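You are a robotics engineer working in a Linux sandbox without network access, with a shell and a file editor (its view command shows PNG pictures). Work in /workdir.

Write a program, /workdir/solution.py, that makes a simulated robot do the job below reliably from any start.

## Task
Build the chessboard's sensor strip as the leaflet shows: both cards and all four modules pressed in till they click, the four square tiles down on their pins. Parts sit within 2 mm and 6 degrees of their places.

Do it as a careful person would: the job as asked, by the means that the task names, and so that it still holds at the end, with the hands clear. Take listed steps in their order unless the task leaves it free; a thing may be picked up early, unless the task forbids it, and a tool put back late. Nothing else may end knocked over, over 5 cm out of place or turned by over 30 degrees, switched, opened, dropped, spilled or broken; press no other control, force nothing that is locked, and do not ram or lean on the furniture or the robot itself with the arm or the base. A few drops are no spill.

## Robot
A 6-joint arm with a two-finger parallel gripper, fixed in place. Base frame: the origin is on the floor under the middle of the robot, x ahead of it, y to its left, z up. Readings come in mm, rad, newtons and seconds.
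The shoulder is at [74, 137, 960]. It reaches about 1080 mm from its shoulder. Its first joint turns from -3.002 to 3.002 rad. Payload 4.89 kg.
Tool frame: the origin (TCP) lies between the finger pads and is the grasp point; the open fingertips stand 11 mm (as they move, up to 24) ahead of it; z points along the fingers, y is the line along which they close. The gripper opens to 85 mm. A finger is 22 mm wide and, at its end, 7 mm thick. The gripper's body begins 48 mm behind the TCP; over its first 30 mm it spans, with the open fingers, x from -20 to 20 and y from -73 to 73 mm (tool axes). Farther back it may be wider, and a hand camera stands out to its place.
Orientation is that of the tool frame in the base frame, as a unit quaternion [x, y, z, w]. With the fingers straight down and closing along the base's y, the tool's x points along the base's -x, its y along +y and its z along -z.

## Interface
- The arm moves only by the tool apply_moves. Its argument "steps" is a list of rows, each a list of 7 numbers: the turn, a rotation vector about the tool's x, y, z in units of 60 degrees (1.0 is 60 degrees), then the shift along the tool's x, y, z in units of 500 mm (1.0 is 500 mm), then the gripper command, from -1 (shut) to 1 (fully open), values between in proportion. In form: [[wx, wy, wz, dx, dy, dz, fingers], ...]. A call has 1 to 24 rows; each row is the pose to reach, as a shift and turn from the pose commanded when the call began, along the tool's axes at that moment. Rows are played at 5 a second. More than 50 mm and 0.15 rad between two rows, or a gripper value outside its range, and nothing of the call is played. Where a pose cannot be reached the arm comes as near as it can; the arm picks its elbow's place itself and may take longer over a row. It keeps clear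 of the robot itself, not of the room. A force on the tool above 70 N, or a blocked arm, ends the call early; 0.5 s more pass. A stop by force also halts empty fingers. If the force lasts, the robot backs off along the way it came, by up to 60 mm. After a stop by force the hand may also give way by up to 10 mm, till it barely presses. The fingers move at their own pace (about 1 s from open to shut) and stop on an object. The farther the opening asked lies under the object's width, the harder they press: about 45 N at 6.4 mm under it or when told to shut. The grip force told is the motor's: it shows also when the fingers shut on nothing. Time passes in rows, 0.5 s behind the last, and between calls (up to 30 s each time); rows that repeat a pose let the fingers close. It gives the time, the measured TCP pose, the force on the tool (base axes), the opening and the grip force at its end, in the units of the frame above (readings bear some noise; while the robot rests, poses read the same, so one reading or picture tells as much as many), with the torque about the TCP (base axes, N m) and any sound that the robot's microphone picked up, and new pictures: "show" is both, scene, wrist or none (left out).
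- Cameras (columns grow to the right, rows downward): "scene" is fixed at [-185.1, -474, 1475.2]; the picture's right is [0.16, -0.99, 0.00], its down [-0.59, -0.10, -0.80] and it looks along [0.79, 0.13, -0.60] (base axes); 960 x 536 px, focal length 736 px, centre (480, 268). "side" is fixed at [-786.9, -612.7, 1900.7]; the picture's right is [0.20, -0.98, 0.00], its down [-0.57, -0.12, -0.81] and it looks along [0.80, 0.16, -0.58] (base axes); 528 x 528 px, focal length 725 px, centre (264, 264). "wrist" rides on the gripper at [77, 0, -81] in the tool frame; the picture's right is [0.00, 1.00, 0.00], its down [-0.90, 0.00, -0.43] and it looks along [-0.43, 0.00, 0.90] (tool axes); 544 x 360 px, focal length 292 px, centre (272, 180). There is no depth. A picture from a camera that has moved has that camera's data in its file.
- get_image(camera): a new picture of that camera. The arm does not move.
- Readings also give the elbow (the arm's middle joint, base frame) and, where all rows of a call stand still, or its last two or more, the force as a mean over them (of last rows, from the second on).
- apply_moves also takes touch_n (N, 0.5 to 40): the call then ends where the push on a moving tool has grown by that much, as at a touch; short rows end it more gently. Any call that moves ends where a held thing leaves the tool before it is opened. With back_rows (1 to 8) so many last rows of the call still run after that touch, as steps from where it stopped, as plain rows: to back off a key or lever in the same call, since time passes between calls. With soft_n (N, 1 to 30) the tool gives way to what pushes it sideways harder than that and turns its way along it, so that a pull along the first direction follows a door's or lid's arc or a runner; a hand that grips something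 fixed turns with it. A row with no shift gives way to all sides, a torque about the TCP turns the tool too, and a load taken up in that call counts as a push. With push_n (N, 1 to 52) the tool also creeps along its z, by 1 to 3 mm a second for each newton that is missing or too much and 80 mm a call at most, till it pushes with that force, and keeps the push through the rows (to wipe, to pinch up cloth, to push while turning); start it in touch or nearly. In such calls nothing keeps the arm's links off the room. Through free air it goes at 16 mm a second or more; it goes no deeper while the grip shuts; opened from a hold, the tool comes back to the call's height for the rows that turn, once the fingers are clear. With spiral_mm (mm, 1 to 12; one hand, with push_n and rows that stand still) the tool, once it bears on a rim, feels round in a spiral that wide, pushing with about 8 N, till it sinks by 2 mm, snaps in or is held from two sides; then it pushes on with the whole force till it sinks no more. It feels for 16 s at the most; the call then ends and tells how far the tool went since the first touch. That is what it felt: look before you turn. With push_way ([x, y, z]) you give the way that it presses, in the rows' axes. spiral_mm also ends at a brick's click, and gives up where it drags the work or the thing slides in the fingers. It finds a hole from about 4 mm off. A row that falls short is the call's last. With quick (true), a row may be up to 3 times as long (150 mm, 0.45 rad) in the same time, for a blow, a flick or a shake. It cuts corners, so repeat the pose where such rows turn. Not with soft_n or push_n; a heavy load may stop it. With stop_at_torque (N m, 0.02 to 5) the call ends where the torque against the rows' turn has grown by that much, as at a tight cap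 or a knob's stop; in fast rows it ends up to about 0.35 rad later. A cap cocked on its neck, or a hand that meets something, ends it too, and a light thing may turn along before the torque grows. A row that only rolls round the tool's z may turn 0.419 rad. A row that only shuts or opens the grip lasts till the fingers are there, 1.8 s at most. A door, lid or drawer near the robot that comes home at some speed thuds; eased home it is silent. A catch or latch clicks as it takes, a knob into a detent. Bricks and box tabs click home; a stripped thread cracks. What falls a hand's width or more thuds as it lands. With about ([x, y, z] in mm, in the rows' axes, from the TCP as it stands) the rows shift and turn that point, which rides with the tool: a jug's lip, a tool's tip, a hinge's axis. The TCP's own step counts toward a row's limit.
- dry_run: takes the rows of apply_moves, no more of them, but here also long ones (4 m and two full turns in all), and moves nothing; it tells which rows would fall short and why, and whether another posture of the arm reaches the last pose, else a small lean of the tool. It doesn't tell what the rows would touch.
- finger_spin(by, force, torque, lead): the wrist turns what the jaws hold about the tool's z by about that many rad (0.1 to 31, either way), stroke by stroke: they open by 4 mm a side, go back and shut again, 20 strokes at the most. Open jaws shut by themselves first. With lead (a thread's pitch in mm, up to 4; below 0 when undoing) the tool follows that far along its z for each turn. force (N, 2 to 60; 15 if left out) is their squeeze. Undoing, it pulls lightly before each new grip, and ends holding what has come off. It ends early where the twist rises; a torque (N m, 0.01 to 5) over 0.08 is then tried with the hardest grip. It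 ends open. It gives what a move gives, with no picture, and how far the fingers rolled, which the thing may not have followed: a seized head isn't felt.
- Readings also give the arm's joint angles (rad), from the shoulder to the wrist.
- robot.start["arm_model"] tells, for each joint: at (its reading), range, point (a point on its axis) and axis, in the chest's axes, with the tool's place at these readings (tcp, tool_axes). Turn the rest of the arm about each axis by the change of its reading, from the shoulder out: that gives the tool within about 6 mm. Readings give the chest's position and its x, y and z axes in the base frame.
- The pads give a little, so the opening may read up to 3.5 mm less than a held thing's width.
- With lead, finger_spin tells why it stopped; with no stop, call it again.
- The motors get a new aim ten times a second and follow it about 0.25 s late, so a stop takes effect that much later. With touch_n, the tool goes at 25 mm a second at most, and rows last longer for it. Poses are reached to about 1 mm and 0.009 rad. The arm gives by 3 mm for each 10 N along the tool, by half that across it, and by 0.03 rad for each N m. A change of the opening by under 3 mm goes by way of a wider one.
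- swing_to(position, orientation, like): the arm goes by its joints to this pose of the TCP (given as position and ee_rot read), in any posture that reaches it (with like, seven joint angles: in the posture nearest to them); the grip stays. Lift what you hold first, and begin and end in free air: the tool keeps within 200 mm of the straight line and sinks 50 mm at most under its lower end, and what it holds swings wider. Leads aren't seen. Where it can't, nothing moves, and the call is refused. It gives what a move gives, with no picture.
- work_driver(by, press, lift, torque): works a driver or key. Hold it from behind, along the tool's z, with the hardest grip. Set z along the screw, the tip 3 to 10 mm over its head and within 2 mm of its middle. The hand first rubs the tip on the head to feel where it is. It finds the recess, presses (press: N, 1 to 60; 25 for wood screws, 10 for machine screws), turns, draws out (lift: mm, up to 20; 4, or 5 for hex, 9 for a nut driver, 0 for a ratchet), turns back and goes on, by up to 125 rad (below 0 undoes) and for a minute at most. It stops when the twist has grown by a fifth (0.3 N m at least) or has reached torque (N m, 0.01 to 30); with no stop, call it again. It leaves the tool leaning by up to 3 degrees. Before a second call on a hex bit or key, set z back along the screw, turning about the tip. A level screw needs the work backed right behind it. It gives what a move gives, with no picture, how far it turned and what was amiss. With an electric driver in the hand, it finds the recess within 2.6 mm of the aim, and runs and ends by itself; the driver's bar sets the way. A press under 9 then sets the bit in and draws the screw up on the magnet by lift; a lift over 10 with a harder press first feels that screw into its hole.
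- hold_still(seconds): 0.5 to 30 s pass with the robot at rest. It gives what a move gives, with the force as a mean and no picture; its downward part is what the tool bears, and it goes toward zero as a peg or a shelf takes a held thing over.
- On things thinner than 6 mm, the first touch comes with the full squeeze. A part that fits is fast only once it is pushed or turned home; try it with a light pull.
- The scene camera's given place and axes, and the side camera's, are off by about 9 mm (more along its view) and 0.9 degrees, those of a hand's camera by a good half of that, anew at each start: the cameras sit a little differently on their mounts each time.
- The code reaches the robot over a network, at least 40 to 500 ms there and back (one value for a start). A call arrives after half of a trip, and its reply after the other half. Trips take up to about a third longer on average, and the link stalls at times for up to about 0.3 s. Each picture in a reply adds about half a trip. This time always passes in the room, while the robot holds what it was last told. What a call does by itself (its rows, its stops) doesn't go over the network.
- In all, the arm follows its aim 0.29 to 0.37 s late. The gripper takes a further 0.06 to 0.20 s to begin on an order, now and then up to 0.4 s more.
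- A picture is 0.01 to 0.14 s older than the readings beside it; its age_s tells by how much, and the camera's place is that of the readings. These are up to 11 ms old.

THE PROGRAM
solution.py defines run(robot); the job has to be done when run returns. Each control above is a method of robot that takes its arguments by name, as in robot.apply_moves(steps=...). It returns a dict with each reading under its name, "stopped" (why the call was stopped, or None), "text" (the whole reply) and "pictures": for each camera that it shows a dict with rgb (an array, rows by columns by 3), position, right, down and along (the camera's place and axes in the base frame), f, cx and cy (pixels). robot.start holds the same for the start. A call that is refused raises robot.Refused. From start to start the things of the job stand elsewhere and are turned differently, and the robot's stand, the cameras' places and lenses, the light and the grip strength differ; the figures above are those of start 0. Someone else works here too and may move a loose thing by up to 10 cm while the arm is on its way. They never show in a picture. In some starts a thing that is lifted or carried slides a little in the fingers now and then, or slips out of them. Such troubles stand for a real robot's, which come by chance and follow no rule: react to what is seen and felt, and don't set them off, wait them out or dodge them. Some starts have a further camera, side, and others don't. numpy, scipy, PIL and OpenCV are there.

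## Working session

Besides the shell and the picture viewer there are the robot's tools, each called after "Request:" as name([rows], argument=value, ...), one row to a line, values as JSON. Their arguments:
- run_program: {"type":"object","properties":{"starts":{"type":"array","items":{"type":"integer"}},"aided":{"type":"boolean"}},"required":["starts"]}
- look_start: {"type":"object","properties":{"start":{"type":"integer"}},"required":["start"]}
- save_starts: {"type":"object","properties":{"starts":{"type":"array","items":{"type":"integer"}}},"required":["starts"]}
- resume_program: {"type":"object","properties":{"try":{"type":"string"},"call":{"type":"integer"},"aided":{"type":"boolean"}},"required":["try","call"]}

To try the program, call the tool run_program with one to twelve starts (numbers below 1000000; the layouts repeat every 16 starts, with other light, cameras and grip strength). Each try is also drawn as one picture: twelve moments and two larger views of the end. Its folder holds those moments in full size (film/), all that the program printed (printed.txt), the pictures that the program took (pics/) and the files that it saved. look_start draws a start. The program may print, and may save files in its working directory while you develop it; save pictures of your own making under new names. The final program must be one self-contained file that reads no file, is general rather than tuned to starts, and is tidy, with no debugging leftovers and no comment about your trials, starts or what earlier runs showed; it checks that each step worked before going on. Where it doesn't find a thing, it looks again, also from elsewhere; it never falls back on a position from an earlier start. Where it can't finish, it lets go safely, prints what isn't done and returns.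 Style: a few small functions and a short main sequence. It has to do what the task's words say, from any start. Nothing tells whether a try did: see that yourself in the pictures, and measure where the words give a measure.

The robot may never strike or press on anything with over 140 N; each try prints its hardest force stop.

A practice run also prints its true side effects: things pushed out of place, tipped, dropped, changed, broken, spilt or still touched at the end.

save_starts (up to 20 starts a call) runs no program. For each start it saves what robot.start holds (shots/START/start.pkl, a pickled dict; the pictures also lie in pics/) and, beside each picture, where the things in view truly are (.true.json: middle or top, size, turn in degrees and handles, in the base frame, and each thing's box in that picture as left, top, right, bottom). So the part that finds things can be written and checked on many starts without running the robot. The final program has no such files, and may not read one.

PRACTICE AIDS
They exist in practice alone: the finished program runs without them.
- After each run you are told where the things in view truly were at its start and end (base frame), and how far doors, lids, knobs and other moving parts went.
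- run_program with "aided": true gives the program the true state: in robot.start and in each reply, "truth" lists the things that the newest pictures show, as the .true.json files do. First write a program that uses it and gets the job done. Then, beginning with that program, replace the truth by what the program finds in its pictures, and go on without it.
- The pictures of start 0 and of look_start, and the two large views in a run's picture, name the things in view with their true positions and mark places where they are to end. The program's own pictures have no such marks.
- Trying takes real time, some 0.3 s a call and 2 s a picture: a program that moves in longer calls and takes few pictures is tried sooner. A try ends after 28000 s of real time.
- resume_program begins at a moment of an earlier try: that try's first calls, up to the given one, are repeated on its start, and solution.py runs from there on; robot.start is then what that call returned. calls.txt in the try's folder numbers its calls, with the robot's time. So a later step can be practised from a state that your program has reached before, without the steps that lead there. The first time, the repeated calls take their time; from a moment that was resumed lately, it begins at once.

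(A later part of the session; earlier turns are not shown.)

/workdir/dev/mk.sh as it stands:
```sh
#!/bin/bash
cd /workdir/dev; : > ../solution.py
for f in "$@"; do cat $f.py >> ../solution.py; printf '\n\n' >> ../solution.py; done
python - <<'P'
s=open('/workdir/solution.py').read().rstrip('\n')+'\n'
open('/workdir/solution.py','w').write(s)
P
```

Request:
run_program(starts=[13,2,1,8,9,10], aided=true)

```text
start 13: the program ran to its end; ended at 967 s after 392 calls; force stops 0; side effects: none; picture: runs/022_start13/film.png
truly, at the start (base frame, mm): dark square tile middle [907.0, -146.0, 759.0], turned 66.0 degrees; light square tile middle [616.0, -73.0, 755.0], turned 135.0 degrees; dark square tile middle [791.0, -146.0, 759.0], turned 53.0 degrees; light square tile middle [532.0, -250.0, 759.0], turned 180.0 degrees; sensor card middle [282.0, -374.0, 749.0], turned -154.0 degrees; sensor card middle [211.0, -454.0, 750.0], turned -143.0 degrees; processor module middle [585.0, -590.0, 749.0], turned -59.0 degrees; beeper middle [430.0, -700.0, 763.0], turned -161.0 degrees; orange terminal block middle [379.0, -443.0, 764.0], turned -74.0 degrees; green terminal block middle [571.0, -155.0, 764.0], turned -64.0 degrees
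truly, at the end (base frame, mm): dark square tile middle [907.0, -146.0, 759.0], turned 66.0 degrees; light square tile middle [615.0, -73.0, 755.0], turned 135.0 degrees; dark square tile middle [791.0, -146.0, 759.0], turned 53.0 degrees; light square tile middle [532.0, -250.0, 759.0], turned 180.0 degrees; sensor card middle [213.0, 22.0, 56.0], turned 34.0 degrees; sensor card middle [703.0, -282.0, 781.0], turned 45.0 degrees; processor module middle [585.0, -590.0, 749.0], turned -59.0 degrees; beeper middle [430.0, -700.0, 763.0], turned -161.0 degrees; orange terminal block middle [379.0, -443.0, 764.0], turned -74.0 degrees; green terminal block middle [571.0, -155.0, 764.0], turned -64.0 degrees
sensor card: injected drop
sensor card: the arm fell short
sensor card: the arm fell short
sensor card: it is not where it was seen
sensor card: the arm fell short
sensor card: it is not where it was seen
sensor card: none is to be seen
sensor card: none is to be seen
sensor card: none is to be seen
sensor card: none is to be seen
sensor card: it is not where it was seen
sensor card: none is to be seen
sensor card: none is to be seen
sensor card: none is to be seen
sensor card: it is not where it was seen
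sensor card: none is to be seen
sensor card: none is to be seen
not done: sensor card, dark square tile, dark square tile, light square tile, light square tile, processor module, beeper, orange terminal block, green terminal block

start 2: the program ran to its end; ended at 1051 s after 387 calls; force stops 0; side effects: none; picture: runs/022_start2/film.png
truly, at the start (base frame, mm): dark square tile middle [520.0, -189.0, 759.0], turned -46.0 degrees; light square tile middle [546.0, -37.0, 759.0], turned -16.0 degrees; dark square tile middle [728.0, -146.0, 759.0], turned -154.0 degrees; light square tile middle [793.0, -32.0, 759.0], turned -153.0 degrees; sensor card middle [156.0, -372.0, 751.0], turned -159.0 degrees; sensor card middle [216.0, -317.0, 749.0], turned 42.0 degrees; processor module middle [313.0, -378.0, 763.0], turned -54.0 degrees; beeper middle [393.0, -255.0, 763.0], turned -89.0 degrees; orange terminal block middle [212.0, -458.0, 764.0], turned -66.0 degrees; green terminal block middle [345.0, -161.0, 748.0], turned 158.0 degrees; strip carrier middle [546.0, -297.0, 778.0], turned -135.0 degrees; sensor kit board middle [514.0, -265.0, 750.0], turned -135.0 degrees; sensor strip leaflet middle [689.0, -554.0, 873.0], turned -136.0 degrees
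truly, at the end (base frame, mm): dark square tile middle [520.0, -189.0, 759.0], turned -46.0 degrees; light square tile middle [546.0, -37.0, 759.0], turned -16.0 degrees; dark square tile middle [728.0, -146.0, 759.0], turned -154.0 degrees; light square tile middle [793.0, -32.0, 759.0], turned -153.0 degrees; sensor card middle [151.0, -353.0, 750.0], turned -170.0 degrees; sensor card middle [221.0, -313.0, 749.0], turned 45.0 degrees; processor module middle [571.0, -123.0, 763.0], turned -30.0 degrees; beeper middle [393.0, -255.0, 763.0], turned -90.0 degrees; orange terminal block middle [212.0, -458.0, 764.0], turned -66.0 degrees; green terminal block middle [345.0, -161.0, 748.0], turned 158.0 degrees; sensor kit board middle [514.0, -265.0, 750.0], turned -135.0 degrees; strip carrier middle [546.0, -297.0, 778.0], turned -135.0 degrees
sensor card: injected drop
sensor card: the fingers find no room round it
sensor card: the fingers find no room round it
sensor card: the fingers find no room round it
sensor card: the fingers find no room round it
sensor card: the fingers find no room round it
sensor card: the fingers find no room round it
sensor card: the fingers find no room round it
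sensor card: the fingers find no room round it
sensor card: the fingers find no room round it
sensor card: the fingers find no room round it
not done: sensor card, sensor card, dark square tile, dark square tile, light square tile, light square tile, processor module, beeper, orange terminal block, green terminal block

start 1: the program ran to its end; ended at 828 s after 347 calls; force stops 0; side effects: none; picture: runs/022_start1/film.png
truly, at the start (base frame, mm): dark square tile middle [894.0, -117.0, 759.0], turned 80.0 degrees; light square tile middle [881.0, -238.0, 752.0], turned -74.0 degrees; dark square tile middle [420.0, -259.0, 759.0], turned -89.0 degrees; light square tile middle [595.0, -73.0, 759.0], turned 109.0 degrees; sensor card middle [450.0, -584.0, 764.0], turned 0.0 degrees; sensor card middle [615.0, -465.0, 761.0], turned -57.0 degrees; processor module middle [286.0, -494.0, 763.0], turned -106.0 degrees; beeper middle [645.0, -390.0, 763.0], turned -37.0 degrees; orange terminal block middle [395.0, -378.0, 764.0], turned 86.0 degrees; green terminal block middle [566.0, -172.0, 764.0], turned 63.0 degrees; sensor kit board middle [549.0, -301.0, 750.0], turned -135.0 degrees; strip carrier middle [581.0, -332.0, 778.0], turned -135.0 degrees
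truly, at the end (base frame, mm): dark square tile middle [687.0, -227.0, 798.0], turned -135.0 degrees; light square tile middle [572.0, -341.0, 798.0], turned 45.0 degrees; dark square tile middle [610.0, -303.0, 798.0], turned 45.0 degrees; light square tile middle [649.0, -264.0, 798.0], turned -135.0 degrees; sensor card middle [668.0, -246.0, 781.0], turned 45.0 degrees; sensor card middle [591.0, -322.0, 781.0], turned -135.0 degrees; processor module middle [531.0, -413.0, 781.0], turned -135.0 degrees; beeper middle [492.0, -452.0, 781.0], turned -135.0 degrees; orange terminal block middle [498.0, -376.0, 782.0], turned 45.0 degrees; green terminal block middle [458.0, -416.0, 782.0], turned 45.0 degrees; strip carrier middle [581.0, -332.0, 778.0], turned -135.0 degrees; sensor kit board middle [549.0, -301.0, 750.0], turned -135.0 degrees; sensor strip leaflet middle [771.0, -567.0, 873.0], turned -139.0 degrees
dark square tile: injected drop
dark square tile: injected drop
dark square tile: injected drop
light square tile: injected drop
the sensor strip is built

start 8: the program ran to its end; ended at 1452 s after 613 calls; force stops 0; side effects: none; picture: runs/022_start8/film.png
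truly, at the start (base frame, mm): dark square tile middle [793.0, -229.0, 759.0], turned 160.0 degrees; light square tile middle [898.0, -136.0, 745.0], turned -31.0 degrees; dark square tile middle [789.0, -52.0, 754.0], turned 151.0 degrees; light square tile middle [749.0, -402.0, 756.0], turned -45.0 degrees; sensor card middle [403.0, -594.0, 764.0], turned 101.0 degrees; sensor card middle [227.0, -582.0, 764.0], turned -107.0 degrees; processor module middle [466.0, -701.0, 749.0], turned 23.0 degrees; beeper middle [517.0, -347.0, 763.0], turned 31.0 degrees; orange terminal block middle [240.0, -487.0, 764.0], turned -27.0 degrees; green terminal block middle [380.0, -340.0, 764.0], turned -145.0 degrees
truly, at the end (base frame, mm): dark square tile middle [611.0, -375.0, 798.0], turned 45.0 degrees; light square tile middle [536.0, -245.0, 759.0], turned -45.0 degrees; dark square tile middle [688.0, -298.0, 798.0], turned -135.0 degrees; light square tile middle [643.0, -360.0, 790.0], turned 38.0 degrees; sensor card middle [668.0, -317.0, 781.0], turned -135.0 degrees; sensor card middle [591.0, -393.0, 782.0], turned 44.0 degrees; processor module middle [466.0, -701.0, 749.0], turned 23.0 degrees; beeper middle [517.0, -347.0, 763.0], turned 31.0 degrees; orange terminal block middle [240.0, -487.0, 764.0], turned -27.0 degrees; green terminal block middle [380.0, -340.0, 764.0], turned -145.0 degrees; sensor kit board middle [549.0, -371.0, 750.0], turned -135.0 degrees; strip carrier middle [581.0, -403.0, 778.0], turned -135.0 degrees; sensor strip leaflet middle [833.0, -554.0, 873.0], turned -137.0 degrees
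sensor card: it has been moved
dark square tile: injected drop
dark square tile: injected drop
light square tile: injected drop
light square tile: it is not where it was seen
light square tile: it is not where it was seen
light square tile: injected drop
light square tile: it would not go in
light square tile: it would not go in
light square tile: it would not go in
light square tile: stopped in row 16: the held thing left the tool
light square tile: it would not go in
light square tile: it is not where it was seen
light square tile: it would not go in
light square tile: it would not go in
not done: light square tile, light square tile, processor module, beeper, orange terminal block, green terminal block

start 9: the program ran to its end; ended at 924 s after 404 calls; force stops 0; side effects: none; picture: runs/022_start9/film.png
truly, at the start (base frame, mm): dark square tile middle [640.0, -440.0, 756.0], turned 162.0 degrees; light square tile middle [696.0, -228.0, 759.0], turned 54.0 degrees; dark square tile middle [523.0, -180.0, 759.0], turned 81.0 degrees; light square tile middle [634.0, -92.0, 759.0], turned 139.0 degrees; sensor card middle [377.0, -332.0, 764.0], turned 98.0 degrees; sensor card middle [235.0, -409.0, 764.0], turned -72.0 degrees; processor module middle [250.0, -525.0, 763.0], turned 26.0 degrees; beeper middle [163.0, -447.0, 749.0], turned 167.0 degrees; orange terminal block middle [133.0, -584.0, 750.0], turned -159.0 degrees; green terminal block middle [494.0, -306.0, 764.0], turned -125.0 degrees
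truly, at the end (base frame, mm): dark square tile middle [541.0, -372.0, 798.0], turned 45.0 degrees; light square tile middle [578.0, -333.0, 798.0], turned -135.0 degrees; dark square tile middle [617.0, -296.0, 798.0], turned -135.0 degrees; light square tile middle [502.0, -411.0, 798.0], turned 45.0 degrees; sensor card middle [521.0, -391.0, 781.0], turned 45.0 degrees; sensor card middle [598.0, -315.0, 781.0], turned -135.0 degrees; processor module middle [461.0, -482.0, 781.0], turned 45.0 degrees; beeper middle [422.0, -522.0, 781.0], turned 45.0 degrees; orange terminal block middle [427.0, -445.0, 782.0], turned -135.0 degrees; green terminal block middle [388.0, -485.0, 782.0], turned -135.0 degrees; strip carrier middle [511.0, -402.0, 778.0], turned -135.0 degrees; sensor kit board middle [479.0, -371.0, 750.0], turned -135.0 degrees; sensor strip leaflet middle [730.0, -571.0, 873.0], turned -136.0 degrees
sensor card: injected drop
sensor card: injected drop
sensor card: injected drop
dark square tile: injected drop
the sensor strip is built

start 10: the program ran to its end; ended at 1075 s after 367 calls; force stops 0; side effects: none; picture: runs/022_start10/film.png
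truly, at the start (base frame, mm): dark square tile middle [980.0, -248.0, 755.0], turned -54.0 degrees; light square tile middle [808.0, -484.0, 756.0], turned 135.0 degrees; dark square tile middle [879.0, -412.0, 757.0], turned -158.0 degrees; light square tile middle [715.0, -183.0, 759.0], turned -35.0 degrees; sensor card middle [519.0, -771.0, 761.0], turned -68.0 degrees; sensor card middle [309.0, -694.0, 753.0], turned -92.0 degrees; processor module middle [543.0, -431.0, 763.0], turned -169.0 degrees; beeper middle [469.0, -348.0, 749.0], turned -41.0 degrees; orange terminal block middle [621.0, -656.0, 764.0], turned -28.0 degrees; green terminal block middle [589.0, -264.0, 764.0], turned 48.0 degrees
truly, at the end (base frame, mm): dark square tile middle [682.0, -445.0, 798.0], turned -135.0 degrees; light square tile middle [642.0, -483.0, 798.0], turned 45.0 degrees; dark square tile middle [757.0, -368.0, 798.0], turned -135.0 degrees; light square tile middle [720.0, -406.0, 798.0], turned 45.0 degrees; sensor card middle [738.0, -387.0, 781.0], turned 45.0 degrees; sensor card middle [662.0, -464.0, 781.0], turned -135.0 degrees; processor module middle [602.0, -555.0, 781.0], turned 45.0 degrees; beeper middle [562.0, -594.0, 781.0], turned -135.0 degrees; orange terminal block middle [568.0, -518.0, 782.0], turned -135.0 degrees; green terminal block middle [529.0, -557.0, 782.0], turned -135.0 degrees; strip carrier middle [652.0, -474.0, 778.0], turned -135.0 degrees; sensor kit board middle [620.0, -442.0, 750.0], turned -135.0 degrees; sensor strip leaflet middle [932.0, -610.0, 873.0], turned -140.0 degrees
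sensor card: stopped in row 8: the held thing left the tool
sensor card: injected drop
sensor card: injected drop
sensor card: injected drop
sensor card: injected drop
the sensor strip is built
```

```bash
cd /workdir; for s in 13 2; do grep -v " dry " runs/022_start$s/dbg.txt | sed -E 's/survey ([0-9.]+) [0-9] .*(sen:.*sen:[^ ]*|sen:[^ ]*).*/survey \2/' | cut -c1-150 | head -62; echo; done; grep -v " dry " runs/022_start8/dbg.txt | sed -n '/light square/,$p' | grep -v "carrier True\|in hand\|spiral\|press" | sed -E 's/(pro|gre|ora|bee):[^ ]* ?//g' | cut -c1-150 | head -50
```

```text
[10 17] cal [ 0.6 -3.9  0.3  0.2  0.8 -0.2] [ 616.7 -368.   754.1] [89. 87. 87. 88.]
[26 40] survey sen:1.3(347,-183,-1)
[30 79] == examine sensor card 1.78 [ 241. -188.   -3.] tilt 31 ERR [ 0.4 -0.6  0.2 -0.1 -2.8] 34
[31 79]   plan 1.3 final w 80 85 lean 7 24 tip [0.  2.4 5.9]
[34 93]     feel False  [-0.4, 0.4, -0.2]
[35 95]   took 79.8 [-0.5  0.   0.2  0.   0.  -0. ]
[37 96]   heard thud
[38 99] INJECT drop 6 14 [  57.6 -116.4   96.2]
[38 99] TROUBLE injected drop
[41 102]   carrier True [-0.03, -0.16, -0.0]
[41 102]   refound [-0.09, 0.03, 0.05] [97.3]
[57 124] survey sen:0.9(408,276,18)
[61 163] == examine sensor card 1.62 [ 348. -183.   -4.] tilt 86 ERR [-0.2 -0.4 -0.4 -0.5 -3.5] 90
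[62 163]   plan 0.9 rest w 80 85 lean 38 48 tip [-0.  -0.7 10.7]
[63 168] TROUBLE the arm fell short
[66 173]   carrier True [-0.0, -0.02, 0.0]
[66 173]   refound [0.26, -0.1, -0.03] [97.1]
[68 176] TROUBLE the arm fell short
[71 180]   carrier True [0.0, 0.01, -0.0]
[71 180]   refound [0.12, 0.16, 0.01] [96.2]
[87 201] survey sen:0.9(409,280,13)
[91 240] TROUBLE it is not where it was seen
[94 247]   carrier True [-0.02, -0.1, 0.0]
[94 247]   refound [-0.31, -0.14, -0.0] [96.2]
[110 268] survey sen:1.3(347,-181,11)
[114 303] == examine sensor card 1.48 [ 348. -183.   -4.] tilt 87 ERR [-0.3 -0.1  0.1 -0.9 -3.5] 90
[115 303]   plan 1.0 rest w 80 85 lean 39 48 tip [-0.  -0.7 10.7]
[116 309] TROUBLE the arm fell short
[119 313]   carrier True [0.0, 0.01, 0.0]
[119 313]   refound [0.04, 0.2, -0.01] [96.5]
[135 334] survey sen:1.0(410,302,9)
[139 374] == examine sensor card 1.46 [ 348. -183.   -4.] tilt 91 ERR [-0.3  0.1 -0.  -0.6  0.8] 90
[140 374]   plan 1.0 rest w 80 85 lean 35 56 tip [-0.  -0.8 10.8]
[142 383]     feel False  [-0.4, 0.5, -0.1]
[143 384]   took 80.2 [ 0.2  0.  -0.2 -0.   0.   0. ]
[144 389]   in hand [0. 0. 0.] 0.0 ERR [ 0.4  0.5 -0.  -0.  -0.9] 1
[146 394]     feel True  [-1.0, -0.4, 1.4]
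[152 408] == examine sensor card 2.15 [-219.  -81.   11.] tilt 0 ERR [ 0.1 -0.2 -0.3 -0.   0. ] 0
[153 408]   plan 2.1 final w 20 27 lean 0 0 tip [ 0.  -0.   4.1]
[155 419]     feel False  [0.5, 0.1, -0.9]
[156 420]   took 20.1 [ 0.6  0.   0.2  0.   0.1 -0. ]
[157 425]   in hand [0. 0. 0.] 0.0 ERR [-0.1 -0.4  0.1 -0.2  0.3] 0
[157 425]   carrier True [0.75, -0.13, -0.01]
[159 429]     feel True [ 0.   0.2  5.7 -0.2  0.1  0.3] [-0.5, 0.0, 0.3]
[160 429]   heard snap
[161 432]     press 16 [-0.9  0.4  0.4 -0.1 -0.1  0.4] [1.8, 3.7, 5.1]
[163 436]   carrier True [-0.25, 0.15, -0.04]
[163 436]   seated True [118. 122.  58.  45.] ERR [ 0.1  0.1  0.  -0.   0. ] 0
[166 442]     feel True [ 0.5  1.   0.8  0.3  0.  -0.2] [0.1, 0.9, 1.0]
[168 446]     press 20 [ 0.4  1.5  0.6  0.3  0.1 -0.2] [-2.2, 1.8, 6.7]
[169 447]   on top True sensor card 1
[173 456] TROUBLE it is not where it was seen
[176 464]   carrier True [-0.01, -0.03, -0.01]
[176 464]   refound [-0.53, 0.24, -0.06] [89.7]
[192 485] survey 20.3 2 lig:2.5(-207,-164,1) lig:2.3(-23,-98,5) dar:2.4(-362,92,5) dar:2.2(-280,10,5) pro:1.8(180,179,-1) gre:1.6(-117,-138,13) ora:1.
[192 485] TROUBLE none is to be seen
[195 508]   carrier True [-0.0, 0.0, -0.01]
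[195 508]   refound [0.13, -0.19, 0.05] [89.]
[211 528] survey 23.6 2 lig:2.5(-207,-164,1) lig:2.3(-23,-98,5) dar:2.4(-362,92,5) dar:2.2(-280,10,5) pro:1.8(180,179,-1) gre:1.6(-117,-138,13) ora:1.
[211 528] TROUBLE none is to be seen
[214 555]   carrier True [-0.03, -0.1, -0.01]
[214 555]   refound [-0.07, -0.1, -0.01] [88.8]

[10 17] cal [ 0.4  4.8  4.  -0.2  0.2 -0. ] [ 546.4 -296.4  754.2] [91. 82. 93. 91.]
[26 43] survey sen:2.0(328,-178,-1)
[32 79] == examine sensor card 1.71 [ 248. -175.   -4.] tilt 31 ERR [ 0.5  0.5 -0.1  0.5 -2.9] 34
[32 79]   plan NONE 2.1
[38 105] == examine sensor card 1.61 [ 329. -179.   -1.] tilt 22 ERR [ 0.5  0.6  0.6  0.5 -2.2] 24
[51 105]   plan 3.4 rest w 80 85 lean 12 32 tip [-0.  -0.8 12.7]
[53 120]     feel False  [-0.5, -0.1, 0.0]
[54 121]   took 80.0 [ 0.9  0.  -0.1  0.   0.1  0. ]
[57 125] INJECT drop 2 14 [ 245.7 -198.8   95. ]
[57 125] TROUBLE injected drop
[60 129]   carrier True [0.02, -0.13, -0.01]
[60 129]   refound [-0.53, 0.64, -0.02] [87.5]
[76 150] survey sen:1.2(318,-196,-3)
[81 182] == examine sensor card 1.58 [ 242. -174.   -4.] tilt 30 ERR [ 0.4  0.3 -0.  -0.1 -3.6] 34
[81 182]   plan NONE 1.8
[86 201] == examine sensor card 1.12 [ 319. -197.   -4.] tilt 89 ERR [ 0.2  0.6  0.2 -0.2 -0.8] 90
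[86 201]   plan NONE 0.6
[90 213] == examine processor module 1.78 [222. -63.  11.] tilt 0 ERR [ 0.2  1.   0.5 -0.4  0. ] 0
[91 213]   plan 2.5 rest w 20 35 lean 0 0 tip [0. 0. 4.]
[93 222]     feel False  [0.9, 0.1, 0.4]
[94 224]   took 20.0 [ 0.1  0.  -0.1  0.   0.1 -0. ]
[95 227]   in hand [0. 0. 0.] 0.0 ERR [ 0.5 -0.3  0.2 -0.3  0.1] 0
[97 231]     feel True  [0.4, 0.3, 1.1]
[105 255] == examine sensor card 1.28 [ 319. -196.   -5.] tilt 92 ERR [ 0.4  0.2 -0.8  0.2  2.1] 90
[105 255]   plan NONE 0.8
[111 279] == examine sensor card 1.6 [ 242. -174.   -4.] tilt 31 ERR [ 0.4  0.2 -0.3 -0.3 -3.3] 34
[111 279]   plan NONE 1.4
[111 279] TROUBLE the fingers find no room round it
[114 288]   carrier True [0.01, -0.18, -0.0]
[114 288]   refound [-0.19, -0.27, -0.01] [89.6]
[130 309] survey sen:1.1(317,-196,-1)
[136 340] == examine sensor card 1.19 [ 319. -197.   -4.] tilt 89 ERR [ 0.2  0.5  0.6 -0.2 -0.8] 90
[136 340]   plan NONE 0.9
[141 358] == examine sensor card 1.5 [ 242. -175.   -4.] tilt 31 ERR [ 0.1  0.  -0.2 -0.2 -3.4] 34
[141 358]   plan NONE 1.3
[141 358] TROUBLE the fingers find no room round it
[144 368]   carrier True [0.02, -0.19, -0.01]
[144 368]   refound [0.42, 0.08, 0.04] [87.6]
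[160 389] survey sen:1.1(317,-196,-2)
[166 421] == examine sensor card 1.6 [ 242. -175.   -4.] tilt 31 ERR [ 0.3  0.5 -0.7 -0.3 -3.2] 34
[166 421]   plan NONE 1.4
[172 446] == examine sensor card 1.24 [ 319. -196.   -4.] tilt 89 ERR [ 0.3  0.4  0.5 -0.3 -1.3] 90
[172 446]   plan NONE 0.9
[172 446] TROUBLE the fingers find no room round it
[175 455]   carrier True [-0.01, -0.15, -0.0]
[175 455]   refound [-0.46, 0.05, -0.0] [87.6]
[191 476] survey sen:1.1(317,-196,-2)
[196 508] == examine sensor card 1.55 [ 242. -174.   -4.] tilt 31 ERR [ 0.4  0.2  0.1 -0.1 -3.3] 34
[196 508]   plan NONE 2.1
[202 535] == examine sensor card 1.25 [ 318. -197.   -4.] tilt 89 ERR [ 0.3  0.7  0.2 -0.3 -1.1] 90
[202 535]   plan NONE 1.0
[202 535] TROUBLE the fingers find no room round it
[205 544]   carrier True [-0.03, -0.15, -0.01]
[205 544]   refound [0.25, 0.16, -0.02] [87.9]
[221 565] survey sen:1.1(318,-196,-3)
[227 599] == examine sensor card 1.19 [ 319. -197.   -4.] tilt 89 ERR [-0.   0.7 -0.1 -0.2 -0.6] 90
[227 599]   plan NONE 1.3
[233 625] == examine sensor card 1.5 [ 242. -174.   -3.] tilt 31 ERR [ 0.4 -0.1  0.5 -0.2 -3.3] 34
[233 625]   plan NONE 1.5
[233 625] TROUBLE the fingers find no room round it
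[236 635]   carrier True [-0.03, -0.18, -0.01]
[236 635]   refound [-0.07, -0.1, -0.02] [88.1]

[188 408] == examine light square tile 1.87 [-119.  164.    1.] tilt 26 ERR [ 0.2 -0.7  0.6  0.1  0.5] 25
[189 408]   plan 1.7 final w 53 68 lean 18 8 tip [ 7.7 -0.   2.8]
[191 418]     feel False  [-0.6, -0.2, 1.4]
[192 419]   took 52.4 [-0.   0.  -0.1 -0.   0.  -0. ]
[195 425] INJECT drop 14 14 [-84.6   0.6  95.9]
[195 425] TROUBLE injected drop
[198 430]   refound [-0.59, -0.37, -0.03] [76.1]
[214 452] survey 50.6 2 lig:2.2(-413,80,-9) lig:0.8(-76,52,37) 
[218 488] TROUBLE it is not where it was seen
[221 495]   refound [-0.18, 0.24, 0.01] [75.6]
[237 517] survey 32.9 2 lig:2.2(-413,80,-9) lig:0.8(292,42,31)
[241 555] TROUBLE it is not where it was seen
[244 562]   refound [0.28, -0.34, 0.03] [76.1]
[260 583] survey 26.5 2 lig:2.2(-413,80,-9) 
[264 617] == examine light square tile 2.4 [-413.   80.   -9.] tilt 0 ERR [-0.5 -1.   0.2 -0.1  0. ] 0
[265 617]   plan 4.9 rest w 53 68 lean 0 0 tip [ 0.  -0.   2.8]
[267 633]     feel False  [0.7, 0.6, 0.1]
[268 634]   took 52.5 [-0.1 -0.   0.1  0.  -0.1  0. ]
[271 640] INJECT drop 13 15 [-198.7 -144.8   53.5]
[271 640] TROUBLE injected drop
[274 644]   refound [0.01, 0.22, 0.07] [76.4]
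[290 666] survey 24.9 2 lig:2.3(-221,-78,5) lig:0.8(294,97,27)
[294 698] == examine light square tile 2.5 [-222.  -79.    5.] tilt 0 ERR [-0.4 -0.5  0.2 -0.2  0. ] 0
[295 698]   plan 1.8 final w 53 68 lean 0 0 tip [0.  0.  1.5]
[297 710]     feel False  [-0.4, -0.6, -0.6]
[298 712]   took 52.3 [ 0.2  0.   0.4  0.   0.  -0. ]
[302 721]     feel True [ 0.4 -0.9 19.  -0.3 -0.1 -0.2] [0.3, -0.9, 0.8]
[306 727]     feel True [ 0.3 -1.  18.7  0.1 -0.1 -0.2] [0.4, -0.9, 1.0]
[310 732]     feel True [-0.8 -0.4 16.2 -0.1  0.2  0.4] [0.7, -0.5, 1.2]
[314 738]     feel True [-0.5  0.3 16.4 -0.1  0.2 -0.1] [0.0, -0.1, 0.9]
[315 738] TROUBLE it would not go in
[318 747]     feel True  [0.1, -0.8, 0.7]
[323 754]   refound [0.02, -0.02, 0.04] [75.8]
[339 776] survey 25.7 2 lig:0.0(-79,-99,5)
[343 809] == examine light square tile 2.45 [-79. -99.   5.] tilt 0 ERR [-0.  -1.   0.2 -0.2  0. ] 0
[344 809]   plan 5.3 final w 53 60 lean 0 0 tip [ 0.  -0.   2.8]
[346 822]     feel False  [0.3, 0.1, -0.2]
[347 824]   took 52.1 [ 0.1 -0.  -0.2  0.  -0.   0. ]
[350 831]     feel True [ 0.6  1.1 17.8  0.   0.1 -0.3] [0.1, -0.1, 0.4]
[354 836]     feel True [ 0.6  0.1 17.7  0.2 -0.3 -0.2] [-0.2, -0.5, 1.1]
[358 842]     feel True [ 0.   0.7 17.6  0.   0.  -0.3] [-0.2, 0.0, 0.8]
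[362 848]     feel True [-0.2  0.6 17.6  0.2 -0.3  0.1] [0.8, -0.7, 1.3]
[363 848] TROUBLE it would not go in
[366 857]     feel True  [-0.3, 0.0, -0.5]
[371 864]   refound [-0.09, -0.0, -0.01] [75.6]
[387 885] survey 21.8 2 lig:0.0(-60,-119,4)
[391 915] == examine light square tile 2.34 [ -60. -119.    5.] tilt 0 ERR [-0.3 -0.6  0.6  0.   0. ] 0
[392 915]   plan 4.9 final w 53 68 lean 0 0 tip [ 0.  -0.   2.8]
[394 929]     feel False  [-0.2, -0.6, 0.5]
[395 931]   took 52.5 [-0.2  0.  -0.2 -0.  -0.1  0. ]
```

```bash
cd /workdir && wc -l dev/*.py && cat dev/mkd.sh && cat dev/geom.py dev/hand.py
```

```text
    40 dev/base.py
   210 dev/bench.py
    41 dev/carrier_fit.py
    89 dev/dbg.py
   307 dev/find.py
    45 dev/fit0.py
   171 dev/geom.py
   216 dev/hand.py
    13 dev/inj.py
   249 dev/job.py
    11 dev/judge.py
    39 dev/lib.py
   114 dev/plan.py
    24 dev/show.py
    12 dev/t1.py
    22 dev/t10.py
    15 dev/t11.py
    14 dev/t12.py
    10 dev/t2.py
    69 dev/t3.py
    36 dev/t4.py
    13 dev/t5.py
    11 dev/t6.py
    33 dev/t7.py
    19 dev/t8.py
    23 dev/t9.py
    38 dev/t_beep.py
    43 dev/t_data.py
    29 dev/t_hand.py
    29 dev/t_latch.py
    60 dev/t_phys.py
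    65 dev/t_phys2.py
    20 dev/t_plan.py
    20 dev/t_pose.py
    23 dev/t_seek.py
    13 dev/t_seek2.py
   143 dev/things.py
   130 dev/vision.py
  2459 total
#!/bin/bash
/workdir/dev/mk.sh geom hand things vision find bench plan job "$@"; cd /tmp && python -c "
import sys; sys.path.insert(0,'/workdir'); import solution"
import itertools

import cv2
import numpy as np
from scipy import ndimage
from scipy.optimize import least_squares
from scipy.spatial.transform import Rotation

EX, EY, EZ = np.eye(3)
CORNERS = np.array(list(itertools.product((-1, 1), repeat=3)))
PAINTS = ("red", "blue", "green", "orange", "brown", "cream", "black", "any")


# ---------------------------------------------------------------- poses (4 x 4 matrices, mm)

def pose(at=(0, 0, 0), axes=None):
    out = np.eye(4)
    out[:3, 3] = at
    if axes is not None:
        out[:3, :3] = axes
    return out


def turn(axis, degrees):
    return pose(axes=Rotation.from_rotvec(np.radians(degrees) * np.asarray(axis, float)).as_matrix())


def nudge(six):
    """The pose for a shift (mm) and a rotation vector (rad)."""
    return pose(six[:3], Rotation.from_rotvec(six[3:]).as_matrix())


def six_of(move):
    return np.r_[move[:3, 3], Rotation.from_matrix(move[:3, :3]).as_rotvec()]


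def inv(p):
    return pose(-p[:3, :3].T @ p[:3, 3], p[:3, :3].T)


def carry(p, points):
    return points @ p[:3, :3].T + p[:3, 3]


def unit(v):
    return v / (np.linalg.norm(v, axis=-1, keepdims=True) + 1e-12)


def angle(a, b):
    return np.degrees(np.arccos(np.clip(np.sum(unit(a) * unit(b), -1), -1, 1)))


def bearing(v):
    return np.degrees(np.arctan2(v[1], v[0]))


def gap(a, b):
    """Distance (mm) and angle (degrees) between two poses."""
    six = six_of(inv(a) @ b)
    return np.linalg.norm(six[:3]), np.degrees(np.linalg.norm(six[3:]))


def spread(low, high, step):
    count = max(1, int(round((high - low) / step)))
    return low + (np.arange(count) + 0.5) * (high - low) / count


# ---------------------------------------------------------------- shapes

class Shape:
    """A rigid thing as solids, sampled edges and sampled coloured skin."""

    def __init__(self, step=2.0):
        self.step, self.solids, self._edges, self._skin = step, [], [], []

    def edge(self, at, along, face, other, smooth=False, bright=(0, 0, 0)):
        """Edge points between two faces; bright points to the lighter side, where that is known."""
        at = np.atleast_2d(at)
        columns = [np.broadcast_to(c, at.shape) for c in (at, along, face, other, bright)]
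        self._edges.append(np.hstack(columns + [np.full((len(at), 1), smooth)]))

    def line(self, a, b, face, other, **more):
        length = np.linalg.norm(b - a)
        margin = min(0.8, length / 3)
        self.edge(a + spread(margin, length - margin, self.step)[:, None] * unit(b - a), unit(b - a), face, other, **more)

    def outline(self, middle, half, face=EZ, bright=0):
        """A flat rectangle's border; bright is 1 if it is lighter than what lies round it, -1 if darker."""
        middle, half = np.array(middle, float), np.array(half, float)
        i, j = np.nonzero(np.abs(face) < 0.5)[0]
        for (a, b), side in itertools.product(((i, j), (j, i)), (-1, 1)):
            out, run = side * np.eye(3)[a], np.eye(3)[b] * half[b]
            self.line(middle + out * half[a] - run, middle + out * half[a] + run, face, face, bright=-bright * out)

    def ring(self, middle, radius, face=EZ, rim=False, bright=0):
        a = spread(0, 2 * np.pi, min(0.6, self.step / radius))
        out = np.c_[np.cos(a), np.sin(a), 0 * a]
        self.edge(middle + radius * out, np.cross(EZ, out), face, out if rim else face, bright=-bright * out)

    def solid(self, low, high, round_=False):
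        low, high = np.array(low, float), np.array(high, float)
        self.solids.append(((low + high) / 2, (high - low) / 2, round_))
        return self.solids[-1][:2]

    def skin(self, at, face, area, paint):
        self._skin.append(np.c_[at, np.broadcast_to(face, at.shape), np.full((len(at), 2), (area / len(at), PAINTS.index(paint)))])

    def box(self, low, high, paint, sides=None, top=None):
        middle, half = self.solid(low, high)
        axes = np.eye(3)
        for k, i, j in ((0, 1, 2), (1, 2, 0), (2, 0, 1)):
            for a, b in itertools.product((-1, 1), repeat=2):
                mid = middle + a * half[i] * axes[i] + b * half[j] * axes[j]
                self.line(mid - half[k] * axes[k], mid + half[k] * axes[k], a * axes[i], b * axes[j])
            steps = [spread(-half[n], half[n], 1.5 * self.step) for n in (i, j)]
            grid = np.array([a * axes[i] + b * axes[j] for a, b in itertools.product(*steps)])
            for side in (-1, 1):
                colour = (sides if k < 2 else top if side > 0 else None) or paint
                self.skin(middle + side * half[k] * axes[k] + grid, side * axes[k], 4 * half[i] * half[j], colour)

    def drum(self, x, y, radius, low, high, paint):
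        self.solid((x - radius, y - radius, low), (x + radius, y + radius, high), True)
        grid = np.array(list(itertools.product(spread(-radius, radius, 1.5 * self.step), repeat=2)))
        grid = grid[np.hypot(*grid.T) < radius] + (x, y)
        for z, face in ((low, -EZ), (high, EZ)):
            self.ring(np.array([x, y, z]), radius, face, rim=True)
            self.skin(np.c_[grid, np.full(len(grid), z)], face, np.pi * radius ** 2, paint)
        for a in np.arange(0, 360, 10):
            before, out, after = (turn(EZ, a + d)[:3, 0] for d in (-5, 0, 5))
            foot = np.array([x, y, low]) + radius * out
            self.line(foot, foot + (high - low) * EZ, before, after, smooth=True)
            self.skin(foot + np.outer(spread(0, high - low, 3 * self.step), EZ), out, radius * (high - low) / 5.7, paint)

    def repaint(self, middle, half, paint):
        for skin in self._skin:
            skin[np.all(np.abs(skin[:, :3] - middle) <= half, 1), 7] = PAINTS.index(paint)

    def done(self):
        e = np.vstack(self._edges)
        self.at, self.along, self.face, self.other, self.bright = (e[:, k:k + 3] for k in range(0, 15, 3))
        self.smooth = e[:, 15] > 0
        if self._skin:
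            s = np.vstack(self._skin)
            self.spots, self.normals, self.areas, self.paints = s[:, :3], s[:, 3:6], s[:, 6], s[:, 7].astype(int)
        return self


def blocked(solids, eye, points, slack=0.3):
    """Which points are hidden from the eye by a solid (all in one frame)."""
    ray = points - eye
    ray = np.where(np.abs(ray) < 1e-9, 1e-9, ray)
    end = 1 - slack / np.linalg.norm(ray, axis=-1)
    hidden = np.zeros(ray.shape[:-1], bool)
    for middle, half, round_ in solids:
        half, start = np.maximum(half - slack / 3, 0.01), eye - middle
        a, b = (-half - start) / ray, (half - start) / ray
        near, far = np.minimum(a, b), np.maximum(a, b)
        if round_:
            qa, qb = np.sum(ray[..., :2] ** 2, -1), np.sum(ray[..., :2] * start[..., :2], -1)
            root = np.sqrt(np.maximum(qb ** 2 - qa * (np.sum(start[..., :2] ** 2, -1) - half[0] ** 2), 0))
            near[..., 0], far[..., 0] = (-qb - root) / qa, (-qb + root) / qa
        near, far = near.max(-1), far.min(-1)
        hidden |= (near < far) & (near < end) & (far > 0)
    return hidden


def facing_edges(shape, eye, which=slice(None)):
    """Which edge points of a shape an eye in the shape's frame sees."""
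    toward = unit(eye - shape.at[which])
    a, b = np.sum(toward * shape.face[which], -1), np.sum(toward * shape.other[which], -1)
    return np.where(shape.smooth[which], a * b < 0, np.maximum(a, b) > 0.12) & ~blocked(shape.solids, eye, shape.at[which])
# ---------------------------------------------------------------- the hand's own build

OPEN = 85.0
GIVE = 0.4  # mm for each newton
CAMERA_AT = np.array([77.0, 0, -81])
CAMERA_ALONG = np.array([-0.431, 0, 0.902])


def tip_ahead(opening):
    """How far the fingertips stand ahead of the TCP: they swing on links."""
    return np.sqrt(57.5 ** 2 - (opening / 2 - 5.5) ** 2) - 33


def down(yaw):
    """Fingers down, the camera standing out toward yaw (degrees)."""
    return turn(EZ, yaw) @ turn(EX, 180)


def finger_solids(opening):
    """Boxes round the fingers, for what they hide from the hand's camera."""
    tip, inner = tip_ahead(opening), opening / 2
    boxes = ((12, inner + 4, 5, tip - 19, 20), (14, inner + 10, 5, tip - 30, 18), (19, inner + 17, 16, tip - 62, 20),
             (19, inner / 2 + 42, 15, tip - 79, 16))
    return [(np.array([0, side * y, z]), np.array([hx, hy, hz]), False) for hx, y, hy, z, hz in boxes for side in (-1, 1)]


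def hand_balls(opening):
    """Balls (x, y, z, radius) in the tool frame that stand for the hand."""
    tip, inner = tip_ahead(opening), opening / 2
    balls = []
    for side in (-1, 1):
        balls += [(x, side * (inner + y), tip - 0.5, 0.5) for x in (-10.5, -5, 0, 5, 10.5) for y in (0.5, 6.5)]
        balls += [(x, side * (inner + 3.5), tip - z, 3.5) for x in (-7.5, 0, 7.5) for z in (5, 11, 18, 25, 32)]
        balls += [(x, side * (inner + y), tip - z, 4) for x in (-6, 0, 6) for y, z in ((7.5, 9.5), (10, 13.5), (11, 20), (11, 27), (11, 34))]
        balls += [(x, side * (inner + y), tip - 50, 10) for x in (-10, 10) for y in (6, 21)]
        balls += [(x, side * y, z, 12) for x in (-8, 8) for y, z in ((inner / 3 + 47, -60), (inner / 4 + 50, -82), (22, -59))]
    balls += [(0, 0, z, 42) for z in range(-105, -300, -30)]
    balls += [(83, 0, -93, 23), (55, 0, -112, 14), (-44, 0, -94, 20), (-44, 0, -114, 20)]
    return np.array(balls)


def posture(tools, shoulder):
    """For tool poses: the stretch of the arm (mm), the last joint's angle (degrees) and balls round the wrist."""
    x, z = tools[..., :3, 0], tools[..., :3, 2]
    wrist = tools[..., :3, 3] - 242 * z
    out = wrist - shoulder
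    swing = np.arctan2(out[..., 1], out[..., 0]) - np.arcsin(134 / np.maximum(np.hypot(out[..., 0], out[..., 1]), 135))
    aside = np.stack([-np.sin(swing), np.cos(swing), 0 * swing], -1)
    link = unit(np.cross(z, aside))
    forearm_end = wrist - 100 * link - 134 * aside
    roll = np.degrees(np.arctan2(np.sum(x * np.cross(link, z), -1), -np.sum(x * link, -1)))
    balls = np.stack([wrist - 100 * link, forearm_end, forearm_end - 30 * aside], -2)
    return np.linalg.norm(forearm_end - shoulder, axis=-1), roll, balls


def distance(obstacles, points):
    """Least signed distance from points to obstacles, each a pose with a box or a cylinder in it."""
    least = np.full(points.shape[:-1], 200.0)
    flat = points.reshape(-1, 3)
    low, high = flat.min(0), flat.max(0)
    for place, (middle, half, round_) in obstacles:
        centre, span = carry(place, middle), np.abs(place[:3, :3]) @ half
        if np.any(centre - span > high + 70) or np.any(centre + span < low - 70):
            continue
        local = (points - centre) @ place[:3, :3]
        over = np.abs(local) - half
        if round_:
            over = np.stack([np.hypot(local[..., 0], local[..., 1]) - half[0], over[..., 2]], -1)
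        least = np.minimum(least, np.linalg.norm(np.maximum(over, 0), axis=-1) + np.minimum(over.max(-1), 0))
    return least


def placed(poses, points):
    """Points carried by each of many poses."""
    return points @ np.swapaxes(poses[:, :3, :3], 1, 2) + poses[:, None, :3, 3]


def clearance(tools, opening, obstacles):
    """For each tool pose, the room between the hand and the obstacles; its bulky parts keep a margin."""
    balls = hand_balls(opening)
    margin = balls[:, 3] + np.clip(balls[:, 3] - 6, 0, 5)
    return (distance(obstacles, placed(tools, balls[:, :3])) - margin).min(1)


def raised(p, by):
    return pose((0, 0, by)) @ p


def backed(tool, by):
    return tool @ pose((0, 0, -by))


class Trouble(Exception):
    """Something did not go as planned."""


class Hand:
    """The arm, moved by poses in the base frame.

    It crosses the table above ceiling and clear of what is tall, and counts the latches that it hears shut and open."""

    def __init__(self, robot):
        self.robot, self.latched = robot, 0
        self.shoulder = np.array(robot.start["chest position"]) + robot.start["arm_model"]["point"][0]
        self.read(robot.start)
        self.aim, self.asked, self.rests = self.now, OPEN, 1
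        self.ceiling, self.tall = self.now[2, 3] - 100, []

    def read(self, reply):
        self.reply, self.opening = reply, reply["opening"]
        self.now = pose(reply["position"], Rotation.from_quat(reply["ee_rot"]).as_matrix())
        heard = str(reply.get("heard"))
        self.latched += heard.count("snap") + heard.count("click") - heard.count("pop")

    def strain(self, tools, obstacles=()):
        """A cost for each tool pose: 0 where the arm is at ease, infinite where it cannot go."""
        stretch, roll, wrist = posture(tools, self.shoulder)
        able = (stretch > 205) & (stretch < 800) & (np.abs(roll) < 166) & (distance(obstacles, wrist).min(1) > 75)
        return np.where(able, (roll / 250) ** 2 + np.clip((330 - stretch) / 80, 0, 9) + np.clip((stretch - 770) / 40, 0, 9), np.inf)

    def rows(self, poses):
        """Rows for these poses; the rotation vectors run on past a half turn without a jump."""
        rows, spin = [], np.zeros(3)
        for six in (six_of(inv(self.aim) @ p) for p in poses):
            spin = min(six[3:], six[3:] - 2 * np.pi * unit(six[3:]), key=lambda v: np.linalg.norm(v - spin))
            rows.append(np.r_[spin / np.radians(60), six[:3] / 500, np.clip(2 * self.asked / OPEN - 1, -1, 1)].tolist())
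        return rows

    def play(self, poses, opening=None, show="none", **options):
        """Go through the poses, one to a row; gives why the arm stopped early, if it did."""
        self.asked = self.asked if opening is None else opening
        for first in range(0, len(poses), 24):
            batch, last = poses[first:first + 24], first + 24 >= len(poses)
            self.read(self.robot.apply_moves(steps=self.rows(batch), show=show if last else "none", **options))
            elsewhere = self.reply["stopped"] or "push_n" in options or gap(self.now, batch[-1])[0] > 12
            self.aim, self.rests = (self.now, 0) if elsewhere else (batch[-1], self.rests)
            if self.reply["stopped"]:
                break
            if elsewhere and not last:
                return self.play(self.way(self.aim, poses[first + 24]) + poses[first + 25:], show=show, **options)
        return self.reply["stopped"]

    def way(self, start, goal, step=45.0):
        """Poses from start to goal; the hand rolls the way round that the last joint allows."""
        def split(tool):
            lean = Rotation.align_vectors([tool[:3, 2]], [-EZ])[0]
            return np.r_[tool[:3, 3], lean.as_rotvec()], bearing(lean.inv().apply(tool[:3, 0]))

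        (a, yaw_a), (b, yaw_b) = split(start), split(goal)
        swing = (bearing(b[:3] - self.shoulder) - bearing(a[:3] - self.shoulder) + 180) % 360 - 180
        roll = posture(start, self.shoulder)[1] - posture(goal, self.shoulder)[1] + swing
        roll += (yaw_b - yaw_a - roll + 180) % 360 - 180
        count = np.ceil(max(np.linalg.norm(b[:3] - a[:3]) / step, np.hypot(np.linalg.norm(b[3:] - a[3:]), np.radians(roll)) / 0.135, 1))
        return [nudge(a + (b - a) * t) @ down(yaw_a + roll * t) for t in np.arange(1, count + 1) / count]

    def route(self, start, goal):
        """Poses that lead up till the whole hand is above the ceiling, across, and down to the goal."""
        balls = hand_balls(min(self.asked, 30))
        floor = self.ceiling + max(np.max(balls[:, 3] - balls[:, :3] @ end[2, :3]) for end in (start, goal))
        for floor in floor + np.arange(0, 121, 40):
            stops = [start] + [raised(end, floor - end[2, 3]) for end in (start, goal) if end[2, 3] < floor - 3] + [goal]
            poses = [p for a, b in zip(stops, stops[1:]) for p in self.way(a, b)]
            room = clearance(np.array(poses), OPEN, self.tall)
            if room.min() > min(room[0], room[-1], 10) - 1:
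                break
        return poses

    def can_visit(self, *goals):
        """Asks the robot whether its arm gets to these poses one after the other."""
        poses = [p for a, b in zip((self.aim,) + goals, goals) for p in self.route(a, b)]
        chosen = np.unique(np.linspace(len(poses) - 1, 0, 23).round().astype(int))
        try:
            return "would fall short" not in self.robot.dry_run(steps=self.rows([poses[k] for k in chosen]))
        except self.robot.Refused:
            return False

    def follow(self, poses, opening=None, **options):
        """Go through the poses and come to rest on the last, or raise Trouble. Each rest shows where the arm truly aims."""
        stopped = self.play(poses + poses[-1:] * 2, opening, **options)
        off = gap(self.now, poses[-1])
        if stopped or off[0] > 8 or off[1] > 4:
            self.aim, self.rests = self.now, 0
            raise Trouble(str(stopped or "the arm fell short").split(";")[0])
        self.rests += 1
        self.aim = self.aim @ nudge(six_of(inv(self.aim) @ self.now) * max(1 / self.rests, 0.3))

    def line(self, goal, opening=None, step=20.0, **options):
        self.follow(self.way(self.aim, goal, step), opening, **options)

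    def travel(self, goal, opening=None, **options):
        self.follow(self.route(self.aim, goal), opening, **options)

    def feel(self, goal, newtons, step=1.5):
        """Go toward the goal till something is touched; gives whether it was."""
        return bool(self.play(self.way(self.aim, goal, step), touch_n=newtons))

    def press(self, newtons, rows=6, **options):
        """Push straight down with this force, then ease off: the arm aims deeper than it stands while it pushes."""
        stopped = self.play([self.aim] * rows, push_n=newtons, push_way=[float(c) for c in -self.aim[2, :3]], **options)
        if not stopped:
            self.aim = raised(self.now, -GIVE * max(self.reply["contact_force"][2], 0))
            self.play([raised(self.now, -0.8)] * 2)

    def rise(self, by):
        self.play(self.way(self.aim, raised(self.aim, by), 20))
        self.aim, self.rests = self.now, 0

    def grip(self, opening, **options):
        self.play([self.aim], opening, **options)


def looking(at, yaw, tilt, away, below=0.0):
    """The tool pose that shows a point from this far; with tilt the camera comes down to a lower view."""
    axes = down(yaw) @ turn(EY, -tilt)
    ray = carry(turn(EY, -below), CAMERA_ALONG)
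    return pose(at) @ axes @ pose(-CAMERA_AT - away * ray)
```

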